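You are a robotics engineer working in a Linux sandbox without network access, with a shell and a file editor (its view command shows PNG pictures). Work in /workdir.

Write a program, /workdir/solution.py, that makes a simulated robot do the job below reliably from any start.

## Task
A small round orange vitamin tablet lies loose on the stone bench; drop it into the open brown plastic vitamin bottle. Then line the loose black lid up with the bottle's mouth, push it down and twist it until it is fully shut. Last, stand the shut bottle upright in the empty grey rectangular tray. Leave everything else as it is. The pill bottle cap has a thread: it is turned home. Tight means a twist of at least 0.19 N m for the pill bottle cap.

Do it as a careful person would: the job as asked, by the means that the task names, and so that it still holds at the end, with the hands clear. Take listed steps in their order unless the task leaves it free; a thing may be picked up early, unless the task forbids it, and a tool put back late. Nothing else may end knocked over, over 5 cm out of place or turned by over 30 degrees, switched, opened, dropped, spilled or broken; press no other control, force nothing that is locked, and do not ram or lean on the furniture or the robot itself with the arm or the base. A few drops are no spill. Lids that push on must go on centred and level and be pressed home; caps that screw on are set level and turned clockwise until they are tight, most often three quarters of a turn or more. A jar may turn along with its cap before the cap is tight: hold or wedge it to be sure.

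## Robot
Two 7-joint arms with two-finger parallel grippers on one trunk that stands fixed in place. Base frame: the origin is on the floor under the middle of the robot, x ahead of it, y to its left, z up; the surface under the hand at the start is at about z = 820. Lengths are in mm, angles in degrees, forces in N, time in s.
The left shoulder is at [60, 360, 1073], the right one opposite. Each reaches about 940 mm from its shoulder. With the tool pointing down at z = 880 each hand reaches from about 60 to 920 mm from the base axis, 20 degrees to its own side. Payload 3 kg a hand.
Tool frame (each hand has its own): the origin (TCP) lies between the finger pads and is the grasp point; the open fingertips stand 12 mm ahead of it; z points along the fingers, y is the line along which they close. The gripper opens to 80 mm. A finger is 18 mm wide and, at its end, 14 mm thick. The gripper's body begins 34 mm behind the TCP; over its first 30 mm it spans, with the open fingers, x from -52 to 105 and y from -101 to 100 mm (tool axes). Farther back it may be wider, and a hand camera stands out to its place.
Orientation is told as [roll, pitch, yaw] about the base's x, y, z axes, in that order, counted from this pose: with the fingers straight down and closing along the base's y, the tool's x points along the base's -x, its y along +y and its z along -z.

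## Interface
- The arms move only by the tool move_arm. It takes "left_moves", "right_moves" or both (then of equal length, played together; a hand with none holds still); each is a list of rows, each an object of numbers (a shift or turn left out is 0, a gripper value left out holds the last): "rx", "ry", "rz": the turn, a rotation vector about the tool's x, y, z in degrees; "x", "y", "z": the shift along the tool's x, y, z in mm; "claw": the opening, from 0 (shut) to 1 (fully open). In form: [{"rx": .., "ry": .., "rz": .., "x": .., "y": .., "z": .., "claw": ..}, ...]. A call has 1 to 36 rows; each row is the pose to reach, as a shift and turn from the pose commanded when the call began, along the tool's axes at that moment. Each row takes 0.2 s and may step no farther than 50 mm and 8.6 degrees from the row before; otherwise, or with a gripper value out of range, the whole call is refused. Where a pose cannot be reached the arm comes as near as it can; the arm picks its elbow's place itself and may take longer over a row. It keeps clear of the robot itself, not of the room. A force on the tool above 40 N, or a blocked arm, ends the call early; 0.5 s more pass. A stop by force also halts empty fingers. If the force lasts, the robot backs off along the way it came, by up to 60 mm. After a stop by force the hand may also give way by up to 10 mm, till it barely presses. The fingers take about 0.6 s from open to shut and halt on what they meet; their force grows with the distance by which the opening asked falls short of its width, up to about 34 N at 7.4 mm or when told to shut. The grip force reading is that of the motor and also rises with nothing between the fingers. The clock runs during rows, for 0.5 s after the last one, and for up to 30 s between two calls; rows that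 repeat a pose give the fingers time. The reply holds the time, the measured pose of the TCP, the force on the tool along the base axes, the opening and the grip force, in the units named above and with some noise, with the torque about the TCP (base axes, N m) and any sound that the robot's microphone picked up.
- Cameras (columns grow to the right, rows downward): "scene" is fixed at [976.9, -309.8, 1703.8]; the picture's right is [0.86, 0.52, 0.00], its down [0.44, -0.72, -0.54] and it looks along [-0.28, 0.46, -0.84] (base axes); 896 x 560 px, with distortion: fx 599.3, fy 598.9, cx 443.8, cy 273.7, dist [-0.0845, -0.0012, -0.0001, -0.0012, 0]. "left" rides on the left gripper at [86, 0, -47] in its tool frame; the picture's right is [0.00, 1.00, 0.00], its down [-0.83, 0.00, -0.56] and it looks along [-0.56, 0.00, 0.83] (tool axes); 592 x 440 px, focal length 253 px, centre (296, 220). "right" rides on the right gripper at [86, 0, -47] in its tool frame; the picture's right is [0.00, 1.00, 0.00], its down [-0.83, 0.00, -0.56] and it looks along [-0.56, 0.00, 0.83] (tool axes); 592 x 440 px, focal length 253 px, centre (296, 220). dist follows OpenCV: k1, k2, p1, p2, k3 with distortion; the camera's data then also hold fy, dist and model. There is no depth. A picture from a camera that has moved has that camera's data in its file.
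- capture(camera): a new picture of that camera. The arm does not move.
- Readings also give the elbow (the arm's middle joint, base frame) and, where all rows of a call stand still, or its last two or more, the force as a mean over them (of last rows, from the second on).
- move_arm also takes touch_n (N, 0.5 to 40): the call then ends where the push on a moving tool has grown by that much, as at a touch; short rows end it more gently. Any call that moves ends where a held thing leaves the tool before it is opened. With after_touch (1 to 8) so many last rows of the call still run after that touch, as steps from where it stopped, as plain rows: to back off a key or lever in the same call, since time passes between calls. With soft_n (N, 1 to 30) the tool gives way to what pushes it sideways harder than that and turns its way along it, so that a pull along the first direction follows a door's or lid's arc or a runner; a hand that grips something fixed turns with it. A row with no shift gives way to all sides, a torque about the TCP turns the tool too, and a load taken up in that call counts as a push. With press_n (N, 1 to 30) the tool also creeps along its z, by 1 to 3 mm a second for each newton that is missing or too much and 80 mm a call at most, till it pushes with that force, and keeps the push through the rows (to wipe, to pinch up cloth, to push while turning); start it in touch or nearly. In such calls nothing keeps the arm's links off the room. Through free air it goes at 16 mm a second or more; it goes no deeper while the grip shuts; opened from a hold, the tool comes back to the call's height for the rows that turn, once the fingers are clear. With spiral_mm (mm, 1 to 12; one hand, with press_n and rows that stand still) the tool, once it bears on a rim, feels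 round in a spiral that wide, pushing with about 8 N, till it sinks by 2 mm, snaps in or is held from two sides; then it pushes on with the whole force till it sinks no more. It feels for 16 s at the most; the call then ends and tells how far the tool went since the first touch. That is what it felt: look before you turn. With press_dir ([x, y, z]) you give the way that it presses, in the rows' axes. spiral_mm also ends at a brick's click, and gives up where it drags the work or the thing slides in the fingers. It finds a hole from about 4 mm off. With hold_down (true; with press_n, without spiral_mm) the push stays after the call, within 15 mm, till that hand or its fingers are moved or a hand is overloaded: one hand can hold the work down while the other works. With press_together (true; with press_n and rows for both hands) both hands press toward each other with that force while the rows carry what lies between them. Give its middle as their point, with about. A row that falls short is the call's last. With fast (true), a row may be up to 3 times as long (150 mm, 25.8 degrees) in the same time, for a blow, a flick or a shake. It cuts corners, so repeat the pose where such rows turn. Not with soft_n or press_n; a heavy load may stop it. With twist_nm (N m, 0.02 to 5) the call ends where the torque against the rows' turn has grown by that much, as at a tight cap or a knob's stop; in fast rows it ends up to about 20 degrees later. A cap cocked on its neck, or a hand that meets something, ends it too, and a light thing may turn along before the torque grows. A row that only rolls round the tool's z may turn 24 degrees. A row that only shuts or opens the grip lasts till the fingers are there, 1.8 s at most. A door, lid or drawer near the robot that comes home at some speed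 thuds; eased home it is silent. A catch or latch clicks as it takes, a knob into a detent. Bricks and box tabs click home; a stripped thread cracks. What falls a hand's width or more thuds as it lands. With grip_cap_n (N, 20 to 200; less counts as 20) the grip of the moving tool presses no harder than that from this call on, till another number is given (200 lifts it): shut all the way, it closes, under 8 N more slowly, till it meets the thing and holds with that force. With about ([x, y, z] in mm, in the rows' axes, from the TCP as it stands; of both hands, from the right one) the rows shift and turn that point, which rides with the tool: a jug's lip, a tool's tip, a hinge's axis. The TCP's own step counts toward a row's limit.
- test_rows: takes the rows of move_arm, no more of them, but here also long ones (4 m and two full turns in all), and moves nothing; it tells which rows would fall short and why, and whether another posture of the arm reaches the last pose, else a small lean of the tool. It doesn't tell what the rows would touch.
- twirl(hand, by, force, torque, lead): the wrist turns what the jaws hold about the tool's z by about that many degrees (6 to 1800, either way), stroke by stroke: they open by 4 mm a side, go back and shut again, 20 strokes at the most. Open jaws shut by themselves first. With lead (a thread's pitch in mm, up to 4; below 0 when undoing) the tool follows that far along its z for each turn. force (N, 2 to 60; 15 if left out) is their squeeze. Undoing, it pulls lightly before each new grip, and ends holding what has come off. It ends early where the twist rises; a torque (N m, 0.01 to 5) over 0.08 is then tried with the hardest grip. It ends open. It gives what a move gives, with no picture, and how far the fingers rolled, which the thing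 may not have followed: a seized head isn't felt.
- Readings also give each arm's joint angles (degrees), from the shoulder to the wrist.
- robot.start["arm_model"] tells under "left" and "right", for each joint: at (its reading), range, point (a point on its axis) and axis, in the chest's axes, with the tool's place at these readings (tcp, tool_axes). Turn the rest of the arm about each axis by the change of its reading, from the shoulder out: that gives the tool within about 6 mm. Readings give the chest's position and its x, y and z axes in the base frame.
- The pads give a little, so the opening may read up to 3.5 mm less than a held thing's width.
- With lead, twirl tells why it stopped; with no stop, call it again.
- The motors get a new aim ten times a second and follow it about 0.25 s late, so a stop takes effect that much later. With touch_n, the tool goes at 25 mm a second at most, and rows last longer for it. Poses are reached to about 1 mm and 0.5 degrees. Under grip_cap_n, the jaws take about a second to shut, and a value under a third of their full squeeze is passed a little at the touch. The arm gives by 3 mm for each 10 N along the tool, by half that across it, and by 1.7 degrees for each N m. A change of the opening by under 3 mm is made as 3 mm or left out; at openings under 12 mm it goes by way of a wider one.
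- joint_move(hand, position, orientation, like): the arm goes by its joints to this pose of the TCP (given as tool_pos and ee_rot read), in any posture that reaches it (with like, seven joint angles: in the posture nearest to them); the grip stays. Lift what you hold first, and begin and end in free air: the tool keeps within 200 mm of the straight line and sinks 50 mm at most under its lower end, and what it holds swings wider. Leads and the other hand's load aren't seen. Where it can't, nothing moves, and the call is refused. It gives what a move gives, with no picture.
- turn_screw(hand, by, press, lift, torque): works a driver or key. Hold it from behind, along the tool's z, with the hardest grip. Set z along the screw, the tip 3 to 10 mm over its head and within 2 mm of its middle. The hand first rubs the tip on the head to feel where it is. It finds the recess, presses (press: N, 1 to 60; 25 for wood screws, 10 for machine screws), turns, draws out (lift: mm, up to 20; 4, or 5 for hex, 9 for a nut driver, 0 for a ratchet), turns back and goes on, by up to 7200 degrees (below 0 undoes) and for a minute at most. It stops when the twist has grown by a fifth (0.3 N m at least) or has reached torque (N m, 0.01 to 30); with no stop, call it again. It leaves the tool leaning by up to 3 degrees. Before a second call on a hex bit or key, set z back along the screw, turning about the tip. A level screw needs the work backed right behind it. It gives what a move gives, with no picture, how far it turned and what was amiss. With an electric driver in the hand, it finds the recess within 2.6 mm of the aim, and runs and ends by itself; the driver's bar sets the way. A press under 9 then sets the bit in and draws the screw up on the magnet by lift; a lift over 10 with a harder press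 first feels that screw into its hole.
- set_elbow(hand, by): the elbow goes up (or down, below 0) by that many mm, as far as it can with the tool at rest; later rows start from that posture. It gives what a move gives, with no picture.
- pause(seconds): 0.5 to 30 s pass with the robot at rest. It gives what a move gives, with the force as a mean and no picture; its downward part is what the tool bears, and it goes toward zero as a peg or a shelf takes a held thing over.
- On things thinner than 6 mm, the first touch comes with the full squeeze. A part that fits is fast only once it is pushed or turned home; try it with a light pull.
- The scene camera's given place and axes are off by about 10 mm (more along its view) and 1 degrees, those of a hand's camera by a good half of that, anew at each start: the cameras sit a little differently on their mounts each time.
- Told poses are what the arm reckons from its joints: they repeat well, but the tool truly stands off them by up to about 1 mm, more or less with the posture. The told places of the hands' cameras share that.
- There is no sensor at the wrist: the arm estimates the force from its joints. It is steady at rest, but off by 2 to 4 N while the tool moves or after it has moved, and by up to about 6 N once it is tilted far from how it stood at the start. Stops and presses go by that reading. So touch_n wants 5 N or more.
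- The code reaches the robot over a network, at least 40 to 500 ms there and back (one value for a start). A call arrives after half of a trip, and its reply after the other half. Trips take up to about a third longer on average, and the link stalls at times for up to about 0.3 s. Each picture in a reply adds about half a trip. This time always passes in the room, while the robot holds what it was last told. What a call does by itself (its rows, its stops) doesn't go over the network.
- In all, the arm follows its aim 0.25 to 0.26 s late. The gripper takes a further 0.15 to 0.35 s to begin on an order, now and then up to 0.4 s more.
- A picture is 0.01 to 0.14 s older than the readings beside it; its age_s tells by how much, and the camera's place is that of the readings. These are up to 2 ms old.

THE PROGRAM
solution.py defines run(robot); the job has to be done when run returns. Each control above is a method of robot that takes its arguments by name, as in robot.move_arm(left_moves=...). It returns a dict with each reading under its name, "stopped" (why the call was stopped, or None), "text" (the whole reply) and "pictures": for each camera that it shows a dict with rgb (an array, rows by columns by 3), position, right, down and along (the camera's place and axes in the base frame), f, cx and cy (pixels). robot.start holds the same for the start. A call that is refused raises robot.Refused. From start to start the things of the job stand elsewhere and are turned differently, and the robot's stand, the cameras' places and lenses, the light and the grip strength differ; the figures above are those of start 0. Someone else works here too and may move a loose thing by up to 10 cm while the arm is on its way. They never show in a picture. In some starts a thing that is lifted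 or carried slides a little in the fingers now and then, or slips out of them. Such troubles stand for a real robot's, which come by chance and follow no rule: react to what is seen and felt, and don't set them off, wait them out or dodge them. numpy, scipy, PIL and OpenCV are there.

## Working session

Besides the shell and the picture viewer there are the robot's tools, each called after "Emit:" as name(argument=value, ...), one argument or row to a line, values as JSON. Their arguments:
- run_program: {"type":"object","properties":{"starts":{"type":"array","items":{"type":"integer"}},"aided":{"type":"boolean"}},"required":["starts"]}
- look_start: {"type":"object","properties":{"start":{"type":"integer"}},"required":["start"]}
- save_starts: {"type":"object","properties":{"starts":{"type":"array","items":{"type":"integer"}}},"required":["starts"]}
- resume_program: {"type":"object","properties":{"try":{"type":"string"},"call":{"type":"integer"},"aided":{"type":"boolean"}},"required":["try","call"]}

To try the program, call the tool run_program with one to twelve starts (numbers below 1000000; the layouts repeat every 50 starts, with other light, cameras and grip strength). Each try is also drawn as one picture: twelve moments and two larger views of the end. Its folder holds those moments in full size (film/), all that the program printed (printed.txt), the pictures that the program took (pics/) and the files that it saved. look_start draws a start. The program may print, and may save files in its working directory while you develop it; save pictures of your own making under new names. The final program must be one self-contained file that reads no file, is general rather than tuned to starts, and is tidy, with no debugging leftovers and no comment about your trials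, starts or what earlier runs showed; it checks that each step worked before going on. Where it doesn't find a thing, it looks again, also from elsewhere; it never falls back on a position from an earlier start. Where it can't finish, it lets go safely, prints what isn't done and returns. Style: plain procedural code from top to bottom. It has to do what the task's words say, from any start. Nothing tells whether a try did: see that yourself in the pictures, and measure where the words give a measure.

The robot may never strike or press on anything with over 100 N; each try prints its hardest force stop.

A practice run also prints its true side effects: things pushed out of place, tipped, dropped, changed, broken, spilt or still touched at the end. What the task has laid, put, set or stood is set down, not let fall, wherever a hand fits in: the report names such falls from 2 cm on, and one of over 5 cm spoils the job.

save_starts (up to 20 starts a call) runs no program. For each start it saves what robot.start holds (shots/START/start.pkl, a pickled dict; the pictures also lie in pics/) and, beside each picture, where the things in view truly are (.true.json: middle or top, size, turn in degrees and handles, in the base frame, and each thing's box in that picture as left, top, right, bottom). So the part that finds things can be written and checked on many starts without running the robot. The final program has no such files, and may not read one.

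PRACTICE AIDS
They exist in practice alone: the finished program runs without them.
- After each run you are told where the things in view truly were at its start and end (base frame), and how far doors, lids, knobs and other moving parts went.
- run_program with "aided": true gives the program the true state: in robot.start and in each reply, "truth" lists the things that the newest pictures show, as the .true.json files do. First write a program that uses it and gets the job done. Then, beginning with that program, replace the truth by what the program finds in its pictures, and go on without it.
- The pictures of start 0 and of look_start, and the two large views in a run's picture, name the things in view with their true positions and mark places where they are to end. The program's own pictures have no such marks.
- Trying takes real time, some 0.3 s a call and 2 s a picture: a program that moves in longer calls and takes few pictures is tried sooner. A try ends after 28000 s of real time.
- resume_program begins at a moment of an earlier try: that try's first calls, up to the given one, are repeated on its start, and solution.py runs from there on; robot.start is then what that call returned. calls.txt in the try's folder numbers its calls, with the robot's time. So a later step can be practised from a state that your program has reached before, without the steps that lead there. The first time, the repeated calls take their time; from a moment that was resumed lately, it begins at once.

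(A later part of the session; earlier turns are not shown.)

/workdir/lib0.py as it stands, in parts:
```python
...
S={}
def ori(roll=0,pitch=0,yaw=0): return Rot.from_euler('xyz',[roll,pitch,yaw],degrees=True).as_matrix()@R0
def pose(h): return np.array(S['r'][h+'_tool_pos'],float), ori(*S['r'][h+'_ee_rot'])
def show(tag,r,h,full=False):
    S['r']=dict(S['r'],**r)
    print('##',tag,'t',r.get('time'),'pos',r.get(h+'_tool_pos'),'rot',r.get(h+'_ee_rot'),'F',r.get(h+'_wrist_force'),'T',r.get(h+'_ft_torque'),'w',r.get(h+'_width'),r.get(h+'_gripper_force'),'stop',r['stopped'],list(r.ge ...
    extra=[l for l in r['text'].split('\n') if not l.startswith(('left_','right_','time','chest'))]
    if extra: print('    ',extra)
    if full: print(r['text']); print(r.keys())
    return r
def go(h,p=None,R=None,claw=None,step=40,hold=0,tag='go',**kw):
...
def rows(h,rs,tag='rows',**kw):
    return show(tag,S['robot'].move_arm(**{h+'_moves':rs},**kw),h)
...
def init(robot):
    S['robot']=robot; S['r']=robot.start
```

View /workdir/v/a.png

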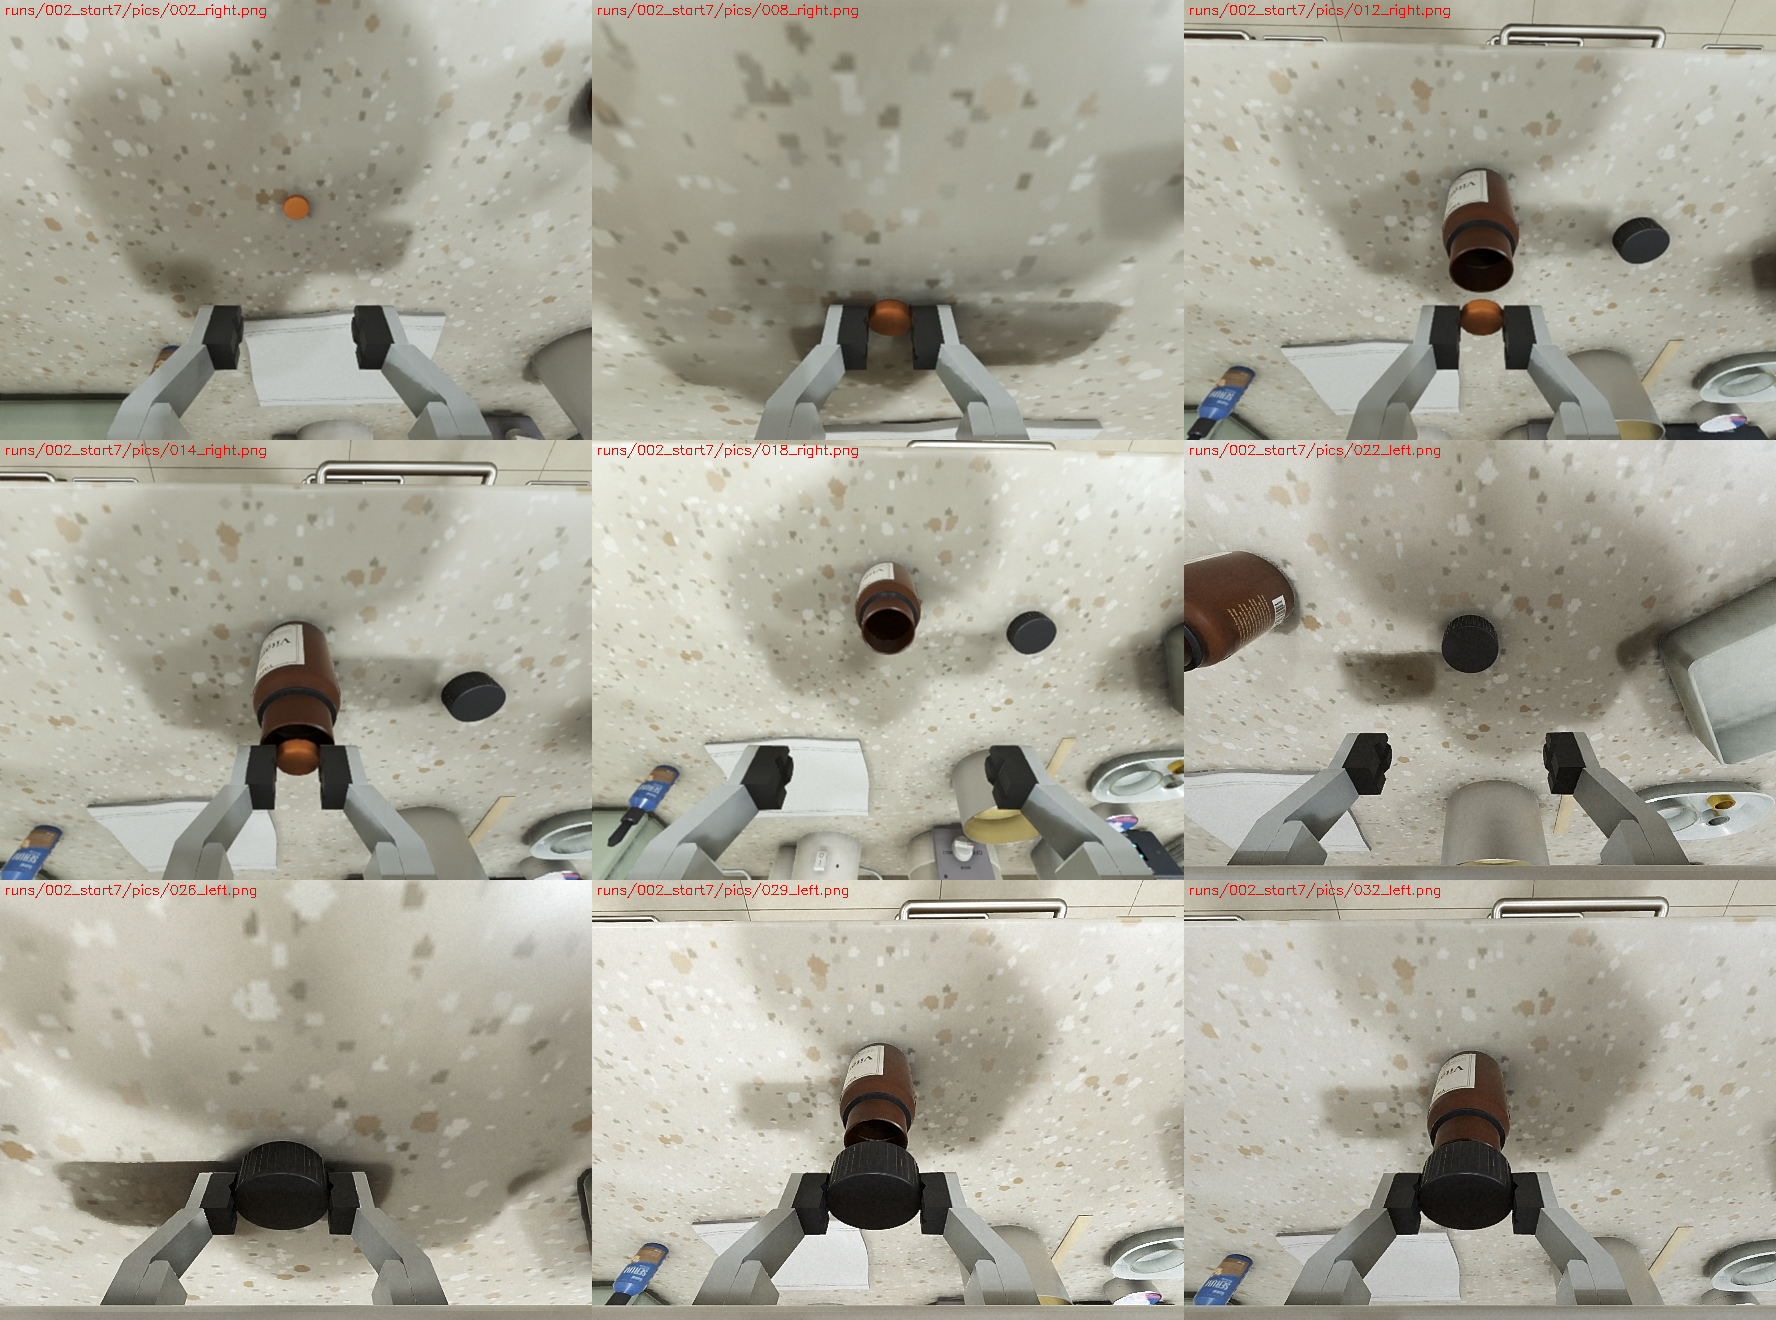

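Emit:
resume_program(
  try="002_start7",
  call=40,
  aided=true,
)

```text
start 7: the program ran to its end; ended at 149 s after 49 calls; force stops 0; side effects: pills is still touched; picture: runs/003_start7/film.png
truly, at the start (base frame, mm): chewable tablet middle [719.0, -228.0, 823.0], turned 42.0 degrees; pill bottle middle [642.0, -51.0, 860.0], turned -37.0 degrees; unit2 drawer3 in tray top [666.0, 334.0, 824.0], turned 36.0 degrees; drawer tray middle [666.0, 334.0, 837.0], turned 36.0 degrees; pill bottle cap middle [680.0, 80.0, 828.0], turned 90.0 degrees
truly, at the end (base frame, mm): chewable tablet middle [643.0, -57.0, 827.0], turned -84.0 degrees; pill bottle middle [643.0, -55.0, 860.0], turned -165.0 degrees; unit2 drawer3 in tray top [666.0, 334.0, 824.0], turned 36.0 degrees; pill bottle cap middle [643.0, -55.0, 896.0], turned 86.0 degrees; hand care drawer middle [750.0, 40.0, 664.0], slid to 0.0 (shut 0.0, open 390.0); wax pot middle [910.0, 100.0, 856.0], turned -90.0 degrees; face cloth middle [938.0, -178.0, 823.0], its own corners [[1044.0, -275.0, 823.0], [1036.0, -78.0, 823.0], [837.0, -85.0, 823.0], [846.0, -282.0, 823.0]], 100% lying open; wax spatula middle [910.0, 190.0, 821.0], turned 93.0 degrees; drawer tray middle [666.0, 334.0, 837.0], turned 36.0 degrees; serum bottle dropper middle [910.0, -360.0, 893.0], turned -100.0 degrees; serum bottle middle [910.0, -360.0, 852.0], turned -100.0 degrees; wax heat dial middle [1067.0, 80.0, 860.0], turned to 0.0 degrees (shut 0.0, open 160.0); foot care drawer middle [749.0, 40.0, 452.0], slid to 0.0 (shut 0.0, open 390.0); bangle middle [912.0, 302.0, 831.0], turned 90.0 degrees
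truly, parts that move: face care drawer slides from 0 (shut) to 390 (open) mm: 0 at the start, 0 to 0 on the way, 0 at the end; hand care drawer slides from 0 (shut) to 390 (open) mm: 0 at the start, 0 to 0 on the way, 0 at the end; steamer switch turns from -10 (shut) to 10 (open) degrees: -10 at the start, -10 to -10 on the way, -10 at the end; cosmetics fridge door turns from 0 (shut) to 110 (open) degrees: 0 at the start, 0 to 0 on the way, 0 at the end; wax heat dial turns from 0 (shut) to 160 (open) degrees: 0 at the start, 0 to 0 on the way, 0 at the end; foot care drawer slides from 0 (shut) to 390 (open) mm: 0 at the start, 0 to 0 on the way, 0 at the end
 876.7] rot [0.2, -1.0, -30.0] F [-1.5, -1.2, 23.7] T [0.26, -0.07, 0.04] w 40.7 39.1 stop None []
     ["left joints allow a turn about the tool's z of: [240.0, -130.0]"]
       [('pill bottle', [645.0, -52.0, 860.0], 45.0, 0), ('pill bottle cap', [645.0, -52.0, 896.0], -65.0, 0)]
## turn t 126.4 pos [644.1, -54.5, 876.1] rot [0.5, -0.7, -60.1] F [-2.6, -2.2, 25.8] T [0.37, 0.07, 0.08] w 40.7 39.8 stop None []
     ["left joints allow a turn about the tool's z of: [210.0, -160.0]"]
       [('pill bottle', [644.0, -53.0, 860.0], 15.0, 0), ('pill bottle cap', [644.0, -53.0, 896.0], -94.0, 0)]
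## turn t 130.0 pos [643.8, -54.5, 875.6] rot [0.5, -0.3, -89.9] F [-3.4, -4.3, 23.3] T [0.02, -0.27, 0.12] w 40.7 39.6 stop None []
     ["left joints allow a turn about the tool's z of: [180.0, -190.0]"]
       [('pill bottle', [644.0, -53.0, 860.0], -15.0, 0), ('pill bottle cap', [644.0, -53.0, 896.0], -124.0, 0)]
## turn t 133.6 pos [642.8, -54.9, 875.4] rot [0.7, 0.0, -120.0] F [-2.6, -4.5, 24.5] T [0.24, 0.05, 0.0] w 40.7 39.7 stop None []
     ["left joints allow a turn about the tool's z of: [150.0, -220.0]"]
       [('pill bottle', [643.0, -54.0, 860.0], -45.0, 0), ('pill bottle cap', [643.0, -54.0, 896.0], -154.0, 0)]
## turn t 137.1 pos [643.4, -53.6, 875.2] rot [0.6, 0.3, -150.0] F [-2.7, -2.4, 25.3] T [0.4, -0.18, -0.12] w 40.7 39.7 stop None []
     ["left joints allow a turn about the tool's z of: [120.0, -250.0]"]
       [('pill bottle', [644.0, -53.0, 860.0], -75.0, 0), ('pill bottle cap', [644.0, -53.0, 896.0], 176.0, 0)]
## turn t 140.7 pos [644.5, -53.8, 875.3] rot [0.4, 0.8, 180.0] F [-1.0, -3.3, 25.1] T [0.3, -0.17, -0.02] w 40.7 40.0 stop None []
     ["left joints allow a turn about the tool's z of: [90.0, -280.0]"]
       [('pill bottle', [645.0, -53.0, 860.0], -105.0, 0), ('pill bottle cap', [645.0, -53.0, 896.0], 146.0, 0)]
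## turn t 144.2 pos [643.6, -55.0, 875.1] rot [0.3, 0.8, 150.1] F [0.7, -4.7, 24.1] T [0.17, 0.33, 0.01] w 40.7 39.9 stop None []
     ["left joints allow a turn about the tool's z of: [60.0, -310.0]"]
       [('pill bottle', [644.0, -54.0, 860.0], -135.0, 0), ('pill bottle cap', [644.0, -54.0, 896.0], 116.0, 0)]
## turn t 148.0 pos [643.1, -56.2, 875.1] rot [0.1, 0.8, 119.9] F [2.1, -6.9, 24.1] T [-0.12, 0.24, 0.14] w 40.7 39.3 stop None []
     ["left joints allow a turn about the tool's z of: [30.0, -340.0]"]
       [('pill bottle', [643.0, -55.0, 860.0], -165.0, 0), ('pill bottle cap', [643.0, -55.0, 896.0], 86.0, 0)]
```

```bash
cd /workdir; grep -v "joints allow" runs/003_start7/printed.txt | cut -c1-200 | head -50
```

```text
## pause t 58.3 pos [643.9, -52.2, 906.7] rot [0.5, 0.2, -120.1] F [0.1, -0.9, 21.1] T [0.12, 0.29, 0.02] w 36.3 39.7 stop None []
## turn t 60.3 pos [644.1, -52.2, 906.3] rot [0.5, 0.6, -150.0] F [0.8, -0.3, 24.8] T [0.39, 0.37, 0.05] w 36.3 40.0 stop None []
       [('pill bottle', [644.0, -51.0, 860.0], -41.0, 0), ('pill bottle cap', [644.0, -51.0, 897.0], -60.0, 1)]
## turn t 63.0 pos [644.2, -52.5, 906.1] rot [0.3, 0.7, -179.9] F [-0.8, -0.6, 24.1] T [0.39, 0.17, 0.04] w 36.3 40.1 stop None []
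       [('pill bottle', [644.0, -52.0, 860.0], -42.0, 0), ('pill bottle cap', [644.0, -52.0, 896.0], -90.0, 0)]
## turn t 65.7 pos [644.0, -52.9, 905.8] rot [-0.1, 0.9, 150.3] F [0.8, -0.8, 26.0] T [0.36, 0.02, 0.16] w 36.3 39.9 stop None []
       [('pill bottle', [644.0, -52.0, 860.0], -42.0, 0), ('pill bottle cap', [644.0, -52.0, 896.0], -120.0, 0)]
## turn t 68.6 pos [643.7, -53.2, 905.4] rot [-0.4, 0.6, 119.9] F [1.1, -2.2, 24.6] T [0.1, 0.11, 0.04] w 36.3 39.6 stop None []
       [('pill bottle', [644.0, -52.0, 860.0], -43.0, 1), ('pill bottle cap', [644.0, -52.0, 896.0], -150.0, 1)]
## open t 71.9 pos [643.8, -52.8, 905.7] rot [-0.4, 0.6, 119.9] F [0.0, -0.6, 1.2] T [0.03, 0.03, 0.08] w 56.4 0.0 stop None []
## back t 75.2 pos [642.2, -50.6, 890.6] rot [0.4, -0.1, 0.3] F [-1.0, -2.1, 0.8] T [0.29, 0.0, 0.13] w 56.4 0.1 stop None []
## shut t 77.6 pos [642.1, -50.6, 892.0] rot [0.2, -0.2, -0.2] F [-0.7, -1.0, 2.9] T [0.29, -0.04, 0.24] w 36.6 40.1 stop None []
## pause t 80.5 pos [642.1, -50.6, 892.0] rot [0.2, -0.2, -0.2] F [-0.5, -0.9, 3.6] T [0.29, -0.04, 0.23] w 36.6 39.6 stop None []
## turn t 83.4 pos [643.5, -53.5, 891.8] rot [0.0, -0.7, -30.0] F [-0.2, -2.0, 24.1] T [0.23, 0.01, -0.01] w 36.6 40.5 stop None []
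       [('pill bottle', [646.0, -54.0, 860.0], -74.0, 0), ('pill bottle cap', [646.0, -54.0, 896.0], 178.0, 1)]
## turn t 87.0 pos [643.2, -53.9, 891.8] rot [0.4, -0.7, -60.2] F [-1.3, -2.4, 26.3] T [0.1, -0.04, -0.2] w 36.6 39.8 stop None []
       [('pill bottle', [645.0, -55.0, 860.0], -104.0, 0), ('pill bottle cap', [645.0, -55.0, 896.0], 148.0, 1)]
## turn t 90.5 pos [643.5, -54.2, 891.8] rot [0.6, -0.6, -89.9] F [-1.6, -3.6, 25.2] T [-0.05, 0.0, 0.2] w 36.6 39.8 stop None []
       [('pill bottle', [644.0, -56.0, 860.0], -133.0, 1), ('pill bottle cap', [644.0, -55.0, 896.0], 118.0, 1)]
## turn t 94.0 pos [643.4, -54.8, 891.8] rot [0.7, -0.4, -120.1] F [-0.2, -3.8, 24.4] T [0.09, -0.01, 0.19] w 36.6 39.9 stop None []
       [('pill bottle', [643.0, -56.0, 860.0], -163.0, 1), ('pill bottle cap', [643.0, -56.0, 896.0], 88.0, 1)]
## turn t 97.5 pos [642.7, -55.2, 891.9] rot [0.9, 0.0, -150.2] F [-1.7, -3.8, 27.5] T [0.25, 0.35, 0.22] w 36.6 40.0 stop None []
       [('pill bottle', [641.0, -56.0, 860.0], 167.0, 1), ('pill bottle cap', [641.0, -55.0, 896.0], 57.0, 1)]
## turn t 101.0 pos [642.8, -54.4, 891.9] rot [0.4, 0.7, 179.8] F [-0.1, -3.6, 25.1] T [-0.06, 0.04, 0.02] w 36.6 39.7 stop None []
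       [('pill bottle', [641.0, -54.0, 860.0], 137.0, 0), ('pill bottle cap', [641.0, -54.0, 896.0], 27.0, 0)]
## turn t 104.5 pos [643.1, -54.0, 891.9] rot [0.1, 0.8, 150.0] F [-0.1, -2.8, 25.4] T [0.16, 0.0, 0.07] w 36.6 40.0 stop None []
       [('pill bottle', [641.0, -52.0, 860.0], 107.0, 0), ('pill bottle cap', [641.0, -52.0, 896.0], -2.0, 0)]
## turn t 108.1 pos [642.8, -54.4, 891.9] rot [-0.2, 0.7, 119.9] F [-1.9, -2.1, 25.9] T [0.08, 0.06, 0.15] w 36.6 39.2 stop None []
       [('pill bottle', [642.0, -52.0, 860.0], 77.0, 0), ('pill bottle cap', [642.0, -52.0, 896.0], -33.0, 0)]
## open t 111.3 pos [643.0, -54.5, 892.0] rot [-0.1, 0.6, 119.9] F [-1.0, -1.2, 0.9] T [0.24, -0.19, 0.14] w 55.4 0.2 stop None []
## back t 114.7 pos [641.9, -50.3, 877.2] rot [0.2, -0.1, 0.6] F [-0.8, -0.9, 0.6] T [0.22, -0.04, 0.29] w 55.4 0.1 stop None []
## shut t 117.0 pos [641.8, -50.7, 877.3] rot [0.3, -0.1, 0.0] F [-0.5, -1.4, 0.6] T [0.21, -0.04, 0.23] w 40.7 39.5 stop None []
## pause t 119.9 pos [641.8, -50.7, 877.3] rot [0.3, -0.1, 0.0] F [-0.4, -1.4, 0.5] T [0.23, -0.06, 0.23] w 40.7 39.2 stop None []
## turn t 122.8 pos [644.5, -53.0, 876.7] rot [0.2, -1.0, -30.0] F [-1.5, -1.2, 23.7] T [0.26, -0.07, 0.04] w 40.7 39.1 stop None []
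       [('pill bottle', [645.0, -52.0, 860.0], 45.0, 0), ('pill bottle cap', [645.0, -52.0, 896.0], -65.0, 0)]
## turn t 126.4 pos [644.1, -54.5, 876.1] rot [0.5, -0.7, -60.1] F [-2.6, -2.2, 25.8] T [0.37, 0.07, 0.08] w 40.7 39.8 stop None []
       [('pill bottle', [644.0, -53.0, 860.0], 15.0, 0), ('pill bottle cap', [644.0, -53.0, 896.0], -94.0, 0)]
## turn t 130.0 pos [643.8, -54.5, 875.6] rot [0.5, -0.3, -89.9] F [-3.4, -4.3, 23.3] T [0.02, -0.27, 0.12] w 40.7 39.6 stop None []
       [('pill bottle', [644.0, -53.0, 860.0], -15.0, 0), ('pill bottle cap', [644.0, -53.0, 896.0], -124.0, 0)]
## turn t 133.6 pos [642.8, -54.9, 875.4] rot [0.7, 0.0, -120.0] F [-2.6, -4.5, 24.5] T [0.24, 0.05, 0.0] w 40.7 39.7 stop None []
       [('pill bottle', [643.0, -54.0, 860.0], -45.0, 0), ('pill bottle cap', [643.0, -54.0, 896.0], -154.0, 0)]
## turn t 137.1 pos [643.4, -53.6, 875.2] rot [0.6, 0.3, -150.0] F [-2.7, -2.4, 25.3] T [0.4, -0.18, -0.12] w 40.7 39.7 stop None []
       [('pill bottle', [644.0, -53.0, 860.0], -75.0, 0), ('pill bottle cap', [644.0, -53.0, 896.0], 176.0, 0)]
## turn t 140.7 pos [644.5, -53.8, 875.3] rot [0.4, 0.8, 180.0] F [-1.0, -3.3, 25.1] T [0.3, -0.17, -0.02] w 40.7 40.0 stop None []
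       [('pill bottle', [645.0, -53.0, 860.0], -105.0, 0), ('pill bottle cap', [645.0, -53.0, 896.0], 146.0, 0)]
## turn t 144.2 pos [643.6, -55.0, 875.1] rot [0.3, 0.8, 150.1] F [0.7, -4.7, 24.1] T [0.17, 0.33, 0.01] w 40.7 39.9 stop None []
       [('pill bottle', [644.0, -54.0, 860.0], -135.0, 0), ('pill bottle cap', [644.0, -54.0, 896.0], 116.0, 0)]
## turn t 148.0 pos [643.1, -56.2, 875.1] rot [0.1, 0.8, 119.9] F [2.1, -6.9, 24.1] T [-0.12, 0.24, 0.14] w 40.7 39.3 stop None []
       [('pill bottle', [643.0, -55.0, 860.0], -165.0, 0), ('pill bottle cap', [643.0, -55.0, 896.0], 86.0, 0)]
```

```bash
cd /workdir; sed -i "s/if not l.startswith(('left_','right_','time','chest'))/if not l.startswith(('left_','right_','time','chest','left joints','right joints'))/" lib0.py
cat > e3.py <<'E'
def run(robot):
    init(robot)
    def tr():
        r=robot.capture(camera='right'); T=[t for t in r.get('truth') if 'pill' in t['name']]
        print('      ',[(t['name'],t['centre'],t['yaw'],t['tilt']) for t in T], (T[0]['yaw']-T[1]['yaw'])%360 if len(T)==2 else None)
    r=rows('left',[{'rz':5*(i+1)} for i in range(30)],press_n=25,tag='turn'); tr()
    rows('left',[{'z':-3}],tag='up3')
    rows('left',[{'z':-3}],tag='up3')
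    rows('left',[{'z':-3}],tag='up3')
    rows('left',[{'z':-3}],tag='up3')
    rows('left',[{'z':-3}],tag='up3')
    rows('left',[{'z':-3}],tag='up3')
    p,R=pose('left')
    go('left',[p[0],p[1],1010],ori(0,0,90))
    go('left',[p[0],p[1],1010],ori(0,0,0))
    go('left',[p[0],p[1],1010],ori(0,0,-40))
    go('left',[p[0],p[1],1010],ori(0,0,-40))
    tr()
    H=ori(0,-88,45)
    t=np.array([p[0],p[1],1010-86+25])
    go('right',t-H[:,2]*120+[0,0,30],H,claw=80); tr()
    print(S['r']['right_joint angles'],S['r']['left_joint angles'])
    go('right',t-H[:,2]*60,H); tr()
    go('right',t,H,step=10); tr()
    robot.capture(camera='scene'); robot.capture(camera='left')
    rows('right',[{'claw':0}]*2,tag='shut')
    r=show('pause',robot.pause(seconds=1),'right');show('pause',r,'left'); tr()
    for k in range(14):
        r=rows('left',[{'rz':1},{'rz':2},{'rz':3}],tag='turn');show('    ',r,'right')
        r=show('pause',robot.pause(seconds=1),'right'); tr()
E
cat lib0.py e3.py > solution.py
```

```text
(no output)
```

Emit:
resume_program(
  try="002_start7",
  call=40,
  aided=true,
)

```text
start 7: the program ran to its end; ended at 151 s after 66 calls; force stops 0; side effects: pills is still touched; pills/cap is still touched; picture: runs/004_start7/film.png
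truly, at the start (base frame, mm): chewable tablet middle [719.0, -228.0, 823.0], turned 42.0 degrees; pill bottle middle [642.0, -51.0, 860.0], turned -37.0 degrees; unit2 drawer3 in tray top [666.0, 334.0, 824.0], turned 36.0 degrees; drawer tray middle [666.0, 334.0, 837.0], turned 36.0 degrees; pill bottle cap middle [680.0, 80.0, 828.0], turned 90.0 degrees
truly, at the end (base frame, mm): pill bottle middle [641.0, -49.0, 965.0], turned -60.0 degrees; unit2 drawer3 in tray top [666.0, 334.0, 824.0], turned 36.0 degrees; pill bottle cap middle [641.0, -48.0, 1001.0], turned 175.0 degrees; hand care drawer middle [750.0, 40.0, 664.0], slid to 0.0 (shut 0.0, open 390.0); wax pot middle [910.0, 100.0, 856.0], turned -90.0 degrees; face cloth middle [938.0, -178.0, 823.0], its own corners [[1044.0, -275.0, 823.0], [1036.0, -78.0, 823.0], [837.0, -85.0, 823.0], [846.0, -282.0, 823.0]], 100% lying open; wax spatula middle [910.0, 190.0, 821.0], turned 93.0 degrees; drawer tray middle [666.0, 334.0, 837.0], turned 36.0 degrees; serum bottle dropper middle [910.0, -360.0, 893.0], turned -100.0 degrees; serum bottle middle [910.0, -360.0, 852.0], turned -100.0 degrees
truly, parts that move: hand care drawer slides from 0 (shut) to 390 (open) mm: 0 at the start, 0 to 0 on the way, 0 at the end; wax heat dial turns from 0 (shut) to 160 (open) degrees: 0 at the start, 0 to 0 on the way, 0 at the end
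25.0
## turn t 140.0 pos [641.0, -49.1, 1009.7] rot [-0.1, 0.0, 84.7] F [0.8, -3.7, 1.1] T [0.27, -0.43, 0.04] w 36.3 40.2 stop None []
     ['left hand out of reach, approached as far as the arm can: row 3 (row 3: joint 7 at its end (1 is at the shoulder); short by 0.0 mm and 3.0 degrees)']
##      t 140.0 pos [641.3, -49.4, 949.0] rot [-12.3, -87.9, 56.9] F [-2.2, 2.0, 3.8] T [-0.36, -0.01, 0.13] w 41.6 18.3 stop None []
     ['left hand out of reach, approached as far as the arm can: row 3 (row 3: joint 7 at its end (1 is at the shoulder); short by 0.0 mm and 3.0 degrees)']
## pause t 141.8 pos [641.3, -49.4, 949.0] rot [-12.3, -87.9, 56.9] F [-2.2, 2.0, 3.8] T [-0.38, -0.01, 0.11] w 41.6 18.4 stop None []
       [('pill bottle', [641.0, -49.0, 965.0], -60.0, 1), ('pill bottle cap', [641.0, -49.0, 1001.0], 175.0, 1)] 125.0
## turn t 144.1 pos [641.0, -49.1, 1009.7] rot [-0.1, 0.0, 84.7] F [0.8, -3.6, 1.1] T [0.25, -0.46, 0.0] w 36.3 39.8 stop None []
     ['left hand out of reach, approached as far as the arm can: row 3 (row 3: joint 7 at its end (1 is at the shoulder); short by 0.0 mm and 3.0 degrees)']
##      t 144.1 pos [641.3, -49.5, 949.0] rot [-12.3, -87.9, 56.9] F [-2.2, 2.0, 3.8] T [-0.37, 0.02, 0.15] w 41.6 18.4 stop None []
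     ['left hand out of reach, approached as far as the arm can: row 3 (row 3: joint 7 at its end (1 is at the shoulder); short by 0.0 mm and 3.0 degrees)']
## pause t 146.3 pos [641.3, -49.4, 949.0] rot [-12.3, -87.9, 56.9] F [-2.2, 2.0, 3.9] T [-0.37, 0.0, 0.15] w 41.6 18.2 stop None []
       [('pill bottle', [641.0, -49.0, 965.0], -60.0, 1), ('pill bottle cap', [641.0, -49.0, 1001.0], 175.0, 1)] 125.0
## turn t 148.5 pos [640.4, -48.7, 1009.8] rot [-0.3, 0.1, 84.5] F [2.4, -4.6, -0.1] T [0.23, -0.29, 0.14] w 36.3 39.6 stop None []
     ['left hand out of reach, approached as far as the arm can: row 3 (row 3: joint 7 at its end (1 is at the shoulder); short by 0.0 mm and 3.0 degrees)']
##      t 148.5 pos [640.9, -48.9, 949.0] rot [-17.5, -87.8, 62.0] F [-2.6, 3.3, 3.5] T [-0.48, -0.1, 0.03] w 41.6 18.6 stop None []
     ['left hand out of reach, approached as far as the arm can: row 3 (row 3: joint 7 at its end (1 is at the shoulder); short by 0.0 mm and 3.0 degrees)']
## pause t 150.5 pos [640.9, -48.9, 949.0] rot [-16.8, -87.8, 61.3] F [-2.7, 3.4, 3.5] T [-0.49, -0.06, 0.02] w 41.6 18.5 stop None []
       [('pill bottle', [641.0, -49.0, 965.0], -60.0, 1), ('pill bottle cap', [641.0, -48.0, 1001.0], 175.0, 1)] 125.0
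```

```bash
cd /workdir; cut -c1-200 runs/004_start7/printed.txt | head -100
```

```text
## turn t 63.3 pos [643.3, -53.6, 905.1] rot [-0.7, 0.0, 90.1] F [0.7, -1.5, 26.2] T [0.49, 0.26, 0.22] w 36.3 39.5 stop None []
       [('pill bottle', [644.0, -53.0, 860.0], -55.0, 0), ('pill bottle cap', [643.0, -53.0, 896.0], -180.0, 0)] 125.0
## up3 t 64.9 pos [643.3, -53.3, 905.1] rot [-0.7, 0.1, 89.8] F [1.6, -2.0, 22.4] T [0.3, 0.24, 0.1] w 36.3 39.4 stop None []
## up3 t 66.1 pos [643.0, -53.1, 905.1] rot [-0.7, 0.2, 89.8] F [2.5, -3.6, 16.1] T [0.27, 0.07, 0.11] w 36.3 40.1 stop None []
## up3 t 67.3 pos [642.9, -52.7, 905.2] rot [-0.7, 0.2, 89.8] F [2.5, -3.9, 10.9] T [0.22, 0.05, 0.08] w 36.3 40.0 stop None []
## up3 t 68.4 pos [642.6, -52.0, 905.1] rot [-0.3, 0.0, 89.8] F [1.3, -2.3, 4.6] T [0.38, 0.05, 0.09] w 36.3 40.1 stop None []
## up3 t 69.5 pos [642.0, -50.6, 905.4] rot [-0.2, -0.1, 89.8] F [0.1, -2.3, 0.1] T [0.42, -0.02, 0.02] w 36.3 39.8 stop None []
## up3 t 70.6 pos [642.0, -50.3, 908.4] rot [-0.2, -0.2, 89.8] F [1.1, -1.5, -0.4] T [0.39, 0.12, 0.02] w 36.3 39.9 stop None []
## go t 72.2 pos [642.4, -49.9, 1009.3] rot [0.3, -0.1, 90.3] F [1.3, -1.6, -0.4] T [0.28, 0.15, 0.12] w 36.3 39.9 stop None []
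## go t 73.7 pos [642.0, -50.3, 1009.6] rot [0.1, -0.2, 85.1] F [0.1, -1.3, -0.1] T [0.2, 0.03, 0.03] w 36.3 40.0 stop None []
     ['left hand out of reach, approached as far as the arm can: row 2 (row 2: joint 7 at its end (1 is at the shoulder); short by 0.0 mm and 10.0 degrees)']
## go t 74.8 pos [641.6, -50.7, 1010.4] rot [0.1, -0.1, 85.1] F [0.6, -1.0, -0.7] T [0.16, 0.09, 0.03] w 36.3 40.4 stop None []
     ['left hand out of reach, approached as far as the arm can: row 1 (row 1: joint 7 at its end (1 is at the shoulder); short by 0.0 mm and 8.0 degrees)']
## go t 75.9 pos [641.6, -50.7, 1010.4] rot [0.1, -0.1, 85.1] F [0.6, -1.2, -0.5] T [0.15, 0.08, 0.03] w 36.3 39.3 stop None []
     ['left hand out of reach, approached as far as the arm can: row 1 (row 1: joint 7 at its end (1 is at the shoulder); short by 0.0 mm and 8.0 degrees)']
       [('pill bottle', [641.0, -50.0, 965.0], -60.0, 0), ('pill bottle cap', [642.0, -50.0, 1001.0], 175.0, 0)] 125.0
## go t 81.1 pos [556.9, -134.8, 983.1] rot [-8.7, -87.8, 53.4] F [1.3, 0.5, 3.8] T [-0.18, 0.1, 0.16] w 80.0 0.0 stop None []
       [('pill bottle', [642.0, -50.0, 965.0], -60.0, 0), ('pill bottle cap', [642.0, -50.0, 1001.0], 175.0, 0)] 125.0
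[-8.5, 4.6, 24.3, 149.0, 147.4, 63.7, -167.9] [-10.7, 83.2, 101.6, 75.9, -86.0, 102.9, -208.6]
## go t 83.0 pos [599.2, -92.7, 950.5] rot [13.7, -88.2, 31.8] F [2.2, 0.4, 3.8] T [-0.24, 0.12, 0.15] w 80.0 0.0 stop None []
       [('pill bottle', [642.0, -50.0, 965.0], -60.0, 0), ('pill bottle cap', [642.0, -50.0, 1001.0], 175.0, 0)] 125.0
## go t 86.0 pos [642.6, -49.9, 949.7] rot [-7.3, -87.9, 52.4] F [0.3, 0.7, 3.7] T [-0.28, 0.21, 0.03] w 80.0 0.0 stop None []
       [('pill bottle', [642.0, -50.0, 965.0], -60.0, 0), ('pill bottle cap', [642.0, -50.0, 1001.0], 175.0, 0)] 125.0
## shut t 91.0 pos [642.2, -50.1, 949.2] rot [-4.0, -87.9, 48.6] F [-0.5, 1.2, 3.5] T [-0.2, 0.21, 0.02] w 41.6 18.0 stop None []
## pause t 93.1 pos [642.2, -50.1, 949.3] rot [-4.2, -87.9, 48.9] F [-0.5, 1.2, 3.5] T [-0.2, 0.22, 0.02] w 41.6 17.8 stop None []
## pause t 93.1 pos [642.0, -50.6, 1010.0] rot [0.1, -0.1, 85.1] F [0.3, -0.6, 1.2] T [0.29, -0.2, 0.01] w 36.3 40.1 stop None []
       [('pill bottle', [642.0, -50.0, 965.0], -60.0, 1), ('pill bottle cap', [642.0, -50.0, 1001.0], 175.0, 1)] 125.0
## turn t 95.2 pos [642.2, -50.0, 1010.1] rot [0.1, 0.0, 85.1] F [0.0, -3.0, 0.9] T [0.33, -0.1, -0.05] w 36.3 40.2 stop None []
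     ['left hand out of reach, approached as far as the arm can: row 3 (row 3: joint 7 at its end (1 is at the shoulder); short by 1.0 mm and 3.0 degrees)']
##      t 95.2 pos [642.5, -49.6, 949.2] rot [-5.1, -87.8, 49.7] F [1.8, 1.7, 3.6] T [-0.23, 0.22, 0.17] w 41.6 17.7 stop None []
     ['left hand out of reach, approached as far as the arm can: row 3 (row 3: joint 7 at its end (1 is at the shoulder); short by 1.0 mm and 3.0 degrees)']
## pause t 97.2 pos [642.5, -49.6, 949.2] rot [-5.7, -87.8, 50.3] F [1.9, 2.0, 3.6] T [-0.24, 0.19, 0.17] w 41.6 18.1 stop None []
       [('pill bottle', [642.0, -50.0, 965.0], -60.0, 1), ('pill bottle cap', [643.0, -49.0, 1001.0], 175.0, 1)] 125.0
## turn t 99.3 pos [642.3, -49.9, 1010.0] rot [0.1, 0.0, 85.1] F [-0.6, -2.0, 0.3] T [0.16, -0.18, -0.08] w 36.3 40.2 stop None []
     ['left hand out of reach, approached as far as the arm can: row 3 (row 3: joint 7 at its end (1 is at the shoulder); short by 0.0 mm and 3.0 degrees)']
##      t 99.3 pos [642.5, -49.6, 949.2] rot [-6.3, -87.8, 50.9] F [0.9, 2.1, 3.6] T [-0.33, 0.17, 0.17] w 41.6 18.3 stop None []
     ['left hand out of reach, approached as far as the arm can: row 3 (row 3: joint 7 at its end (1 is at the shoulder); short by 0.0 mm and 3.0 degrees)']
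## pause t 101.3 pos [642.5, -49.6, 949.2] rot [-6.4, -87.8, 51.0] F [0.9, 2.0, 3.7] T [-0.3, 0.19, 0.14] w 41.6 17.6 stop None []
       [('pill bottle', [642.0, -50.0, 965.0], -60.0, 1), ('pill bottle cap', [642.0, -49.0, 1001.0], 175.0, 1)] 125.0
## turn t 103.5 pos [642.3, -49.8, 1010.1] rot [0.1, 0.0, 85.1] F [-0.4, -1.9, 0.4] T [0.16, -0.16, -0.1] w 36.3 40.6 stop None []
     ['left hand out of reach, approached as far as the arm can: row 3 (row 3: joint 7 at its end (1 is at the shoulder); short by 0.0 mm and 3.0 degrees)']
##      t 103.5 pos [642.5, -49.6, 949.2] rot [-6.5, -87.8, 51.1] F [1.0, 2.0, 3.6] T [-0.35, 0.17, 0.15] w 41.6 18.1 stop None []
     ['left hand out of reach, approached as far as the arm can: row 3 (row 3: joint 7 at its end (1 is at the shoulder); short by 0.0 mm and 3.0 degrees)']
## pause t 105.5 pos [642.5, -49.6, 949.2] rot [-6.6, -87.8, 51.2] F [0.9, 2.0, 3.7] T [-0.34, 0.16, 0.15] w 41.6 18.2 stop None []
       [('pill bottle', [642.0, -50.0, 965.0], -60.0, 1), ('pill bottle cap', [643.0, -49.0, 1001.0], 175.0, 1)] 125.0
## turn t 107.5 pos [642.3, -49.8, 1010.1] rot [0.1, 0.0, 85.1] F [-0.4, -1.9, 0.4] T [0.15, -0.17, -0.08] w 36.3 40.0 stop None []
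     ['left hand out of reach, approached as far as the arm can: row 3 (row 3: joint 7 at its end (1 is at the shoulder); short by 0.0 mm and 3.0 degrees)']
##      t 107.5 pos [642.5, -49.6, 949.2] rot [-6.7, -87.8, 51.3] F [0.9, 1.9, 3.6] T [-0.34, 0.14, 0.13] w 41.6 17.8 stop None []
     ['left hand out of reach, approached as far as the arm can: row 3 (row 3: joint 7 at its end (1 is at the shoulder); short by 0.0 mm and 3.0 degrees)']
## pause t 109.4 pos [642.5, -49.6, 949.3] rot [-6.8, -87.8, 51.4] F [0.9, 1.9, 3.6] T [-0.32, 0.17, 0.16] w 41.6 18.2 stop None []
       [('pill bottle', [642.0, -50.0, 965.0], -60.0, 1), ('pill bottle cap', [643.0, -49.0, 1001.0], 175.0, 1)] 125.0
## turn t 111.5 pos [641.7, -49.7, 1010.0] rot [0.1, 0.0, 85.1] F [0.9, -2.6, -0.1] T [0.21, -0.21, -0.08] w 36.3 40.0 stop None []
     ['left hand out of reach, approached as far as the arm can: row 3 (row 3: joint 7 at its end (1 is at the shoulder); short by 0.0 mm and 3.0 degrees)']
##      t 111.5 pos [641.9, -49.7, 949.1] rot [-8.7, -87.9, 53.3] F [-0.7, 2.6, 3.5] T [-0.29, 0.08, 0.12] w 41.6 18.6 stop None []
     ['left hand out of reach, approached as far as the arm can: row 3 (row 3: joint 7 at its end (1 is at the shoulder); short by 0.0 mm and 3.0 degrees)']
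## pause t 113.5 pos [641.9, -49.7, 949.2] rot [-8.9, -87.9, 53.5] F [-0.7, 2.6, 3.4] T [-0.28, 0.06, 0.11] w 41.6 18.0 stop None []
       [('pill bottle', [642.0, -50.0, 965.0], -60.0, 1), ('pill bottle cap', [642.0, -49.0, 1001.0], 175.0, 1)] 125.0
## turn t 115.7 pos [641.7, -49.7, 1010.1] rot [0.1, 0.0, 85.1] F [0.7, -2.7, -0.1] T [0.23, -0.21, -0.08] w 36.3 39.9 stop None []
     ['left hand out of reach, approached as far as the arm can: row 3 (row 3: joint 7 at its end (1 is at the shoulder); short by 0.0 mm and 3.0 degrees)']
##      t 115.7 pos [641.9, -49.7, 949.2] rot [-8.9, -87.9, 53.5] F [-0.6, 2.7, 3.5] T [-0.31, 0.07, 0.11] w 41.6 18.1 stop None []
     ['left hand out of reach, approached as far as the arm can: row 3 (row 3: joint 7 at its end (1 is at the shoulder); short by 0.0 mm and 3.0 degrees)']
## pause t 117.6 pos [641.9, -49.7, 949.2] rot [-8.9, -87.9, 53.6] F [-0.6, 2.7, 3.5] T [-0.27, 0.07, 0.1] w 41.6 18.2 stop None []
       [('pill bottle', [642.0, -50.0, 965.0], -60.0, 1), ('pill bottle cap', [642.0, -49.0, 1001.0], 175.0, 1)] 125.0
## turn t 119.7 pos [641.5, -49.3, 1009.9] rot [0.0, 0.0, 84.8] F [1.5, -3.6, 0.5] T [0.28, -0.28, 0.04] w 36.3 40.0 stop None []
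     ['left hand out of reach, approached as far as the arm can: row 3 (row 3: joint 7 at its end (1 is at the shoulder); short by 0.0 mm and 3.0 degrees)']
##      t 119.7 pos [641.6, -49.6, 949.1] rot [-11.2, -87.9, 55.6] F [-1.7, 2.3, 4.3] T [-0.37, 0.03, 0.06] w 41.6 18.4 stop None []
     ['left hand out of reach, approached as far as the arm can: row 3 (row 3: joint 7 at its end (1 is at the shoulder); short by 0.0 mm and 3.0 degrees)']
## pause t 121.6 pos [641.6, -49.6, 949.1] rot [-11.1, -87.9, 55.6] F [-1.8, 2.3, 4.3] T [-0.37, 0.05, 0.08] w 41.6 18.6 stop None []
       [('pill bottle', [641.0, -50.0, 965.0], -60.0, 1), ('pill bottle cap', [642.0, -49.0, 1001.0], 175.0, 1)] 125.0
## turn t 123.8 pos [641.5, -49.3, 1009.9] rot [0.0, 0.0, 84.8] F [1.6, -3.7, 0.4] T [0.29, -0.27, 0.06] w 36.3 39.8 stop None []
     ['left hand out of reach, approached as far as the arm can: row 3 (row 3: joint 7 at its end (1 is at the shoulder); short by 0.0 mm and 3.0 degrees)']
##      t 123.8 pos [641.6, -49.6, 949.1] rot [-11.0, -87.9, 55.5] F [-1.8, 2.3, 4.2] T [-0.39, 0.04, 0.03] w 41.6 18.0 stop None []
     ['left hand out of reach, approached as far as the arm can: row 3 (row 3: joint 7 at its end (1 is at the shoulder); short by 0.0 mm and 3.0 degrees)']
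## pause t 125.7 pos [641.6, -49.6, 949.1] rot [-11.1, -87.9, 55.6] F [-1.6, 2.2, 4.3] T [-0.37, 0.04, 0.08] w 41.6 18.6 stop None []
       [('pill bottle', [641.0, -50.0, 965.0], -60.0, 1), ('pill bottle cap', [642.0, -49.0, 1001.0], 175.0, 1)] 125.0
## turn t 127.8 pos [641.2, -49.2, 1009.5] rot [0.0, 0.0, 84.8] F [0.2, -3.6, 1.7] T [0.26, -0.44, 0.01] w 36.3 40.1 stop None []
     ['left hand out of reach, approached as far as the arm can: row 3 (row 3: joint 7 at its end (1 is at the shoulder); short by 0.0 mm and 3.0 degrees)']
##      t 127.8 pos [641.4, -49.5, 948.7] rot [-11.8, -87.9, 56.3] F [-1.7, 1.8, 3.8] T [-0.33, 0.0, 0.13] w 41.6 18.4 stop None []
     ['left hand out of reach, approached as far as the arm can: row 3 (row 3: joint 7 at its end (1 is at the shoulder); short by 0.0 mm and 3.0 degrees)']
## pause t 129.7 pos [641.4, -49.5, 948.6] rot [-11.7, -87.8, 56.2] F [-1.6, 1.8, 3.9] T [-0.35, 0.02, 0.14] w 41.6 17.7 stop None []
       [('pill bottle', [641.0, -49.0, 965.0], -60.0, 1), ('pill bottle cap', [641.0, -49.0, 1000.0], 175.0, 1)] 125.0
## turn t 131.8 pos [641.2, -49.2, 1009.5] rot [0.0, 0.0, 84.7] F [0.3, -3.7, 1.8] T [0.27, -0.41, 0.09] w 36.3 39.5 stop None []
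     ['left hand out of reach, approached as far as the arm can: row 3 (row 3: joint 7 at its end (1 is at the shoulder); short by 0.0 mm and 3.0 degrees)']
##      t 131.8 pos [641.4, -49.5, 948.7] rot [-11.4, -87.8, 55.9] F [-1.7, 1.9, 3.8] T [-0.36, -0.03, 0.1] w 41.6 18.1 stop None []
     ['left hand out of reach, approached as far as the arm can: row 3 (row 3: joint 7 at its end (1 is at the shoulder); short by 0.0 mm and 3.0 degrees)']
## pause t 133.8 pos [641.4, -49.5, 948.6] rot [-11.6, -87.8, 56.1] F [-1.6, 1.8, 3.9] T [-0.36, 0.04, 0.17] w 41.6 18.5 stop None []
       [('pill bottle', [641.0, -49.0, 965.0], -60.0, 1), ('pill bottle cap', [641.0, -49.0, 1000.0], 175.0, 1)] 125.0
## turn t 135.8 pos [641.0, -49.1, 1009.7] rot [-0.1, 0.0, 84.7] F [0.6, -3.6, 1.2] T [0.25, -0.44, 0.0] w 36.3 39.8 stop None []
     ['left hand out of reach, approached as far as the arm can: row 3 (row 3: joint 7 at its end (1 is at the shoulder); short by 0.0 mm and 3.0 degrees)']
##      t 135.8 pos [641.3, -49.4, 949.0] rot [-12.3, -87.9, 56.9] F [-2.1, 1.9, 3.9] T [-0.33, -0.01, 0.13] w 41.6 18.1 stop None []
     ['left hand out of reach, approached as far as the arm can: row 3 (row 3: joint 7 at its end (1 is at the shoulder); short by 0.0 mm and 3.0 degrees)']
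## pause t 137.8 pos [641.3, -49.4, 949.0] rot [-12.4, -87.9, 56.9] F [-2.3, 2.1, 3.8] T [-0.39, 0.01, 0.12] w 41.6 18.8 stop None []
       [('pill bottle', [641.0, -49.0, 965.0], -60.0, 1), ('pill bottle cap', [641.0, -49.0, 1001.0], 175.0, 1)] 125.0
## turn t 140.0 pos [641.0, -49.1, 1009.7] rot [-0.1, 0.0, 84.7] F [0.8, -3.7, 1.1] T [0.27, -0.43, 0.04] w 36.3 40.2 stop None []
     ['left hand out of reach, approached as far as the arm can: row 3 (row 3: joint 7 at its end (1 is at the shoulder); short by 0.0 mm and 3.0 degrees)']
##      t 140.0 pos [641.3, -49.4, 949.0] rot [-12.3, -87.9, 56.9] F [-2.2, 2.0, 3.8] T [-0.36, -0.01, 0.13] w 41.6 18.3 stop None []
     ['left hand out of reach, approached as far as the arm can: row 3 (row 3: joint 7 at its end (1 is at the shoulder); short by 0.0 mm and 3.0 degrees)']
## pause t 141.8 pos [641.3, -49.4, 949.0] rot [-12.3, -87.9, 56.9] F [-2.2, 2.0, 3.8] T [-0.38, -0.01, 0.11] w 41.6 18.4 stop None []
       [('pill bottle', [641.0, -49.0, 965.0], -60.0, 1), ('pill bottle cap', [641.0, -49.0, 1001.0], 175.0, 1)] 125.0
## turn t 144.1 pos [641.0, -49.1, 1009.7] rot [-0.1, 0.0, 84.7] F [0.8, -3.6, 1.1] T [0.25, -0.46, 0.0] w 36.3 39.8 stop None []
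```

```bash
cd /workdir; sed -n 38,52p runs/004_start7/calls.txt | tr '\n' ';'
cat > e3.py <<'E'
def run(robot):
    init(robot)
    def tr():
        r=robot.capture(camera='right'); T=[t for t in r.get('truth') if 'pill' in t['name']]
        return [t['yaw'] for t in T], (T[0]['yaw']-T[1]['yaw'])%360 if len(T)==2 else None
    p,R=pose('left')
    go('left',[p[0],p[1],1010],ori(0,0,-160))
    go('left',[p[0],p[1],1010],ori(0,0,-40))
    go('left',[p[0],p[1],1010],ori(0,0,-40))
    H=ori(0,-88,45)
    t=np.array([p[0],p[1],1010-86+25])
    go('right',t-H[:,2]*120+[0,0,30],H,claw=80)
    go('right',t-H[:,2]*60,H)
    go('right',t,H,step=10)
    robot.capture(camera='scene'); robot.capture(camera='left')
    rows('right',[{'claw':0}]*2,tag='shut',grip_cap_n=200)
    r=show('pause',robot.pause(seconds=1),'right');show('pause',r,'left'); print(tr())
    for k in range(20):
        r=robot.move_arm(left_moves=[{'rz':1},{'rz':2},{'rz':3}]+[{'rz':3}]*3)
        S['r']=r
        H2=pose('right')[1]
        print(k,r['left_ee_rot'][2],'TL',r['left_ft_torque'][2],'TR',r['right_ft_torque'][2],'Hyaw %.2f'%np.degrees(np.arctan2(H2[1,2],H2[0,2])),r['right_wrist_force'],tr(),[l for l in r['text'].split('\n') if not l.startswith(('left','right','time','chest'))])
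E
cat lib0.py e3.py > solution.py
```

```text
38 53.9 s move_arm;39 54.4 s capture;40 56.3 s move_arm;41 63.3 s move_arm;42 63.6 s capture;43 64.9 s move_arm;44 66.1 s move_arm;45 67.3 s move_arm;46 68.4 s move_arm;47 69.5 s move_arm;48 70.6 s move_arm;49 72.2 s move_arm;50 73.7 s move_arm;51 74.8 s move_arm;52 75.9 s move_arm;
```

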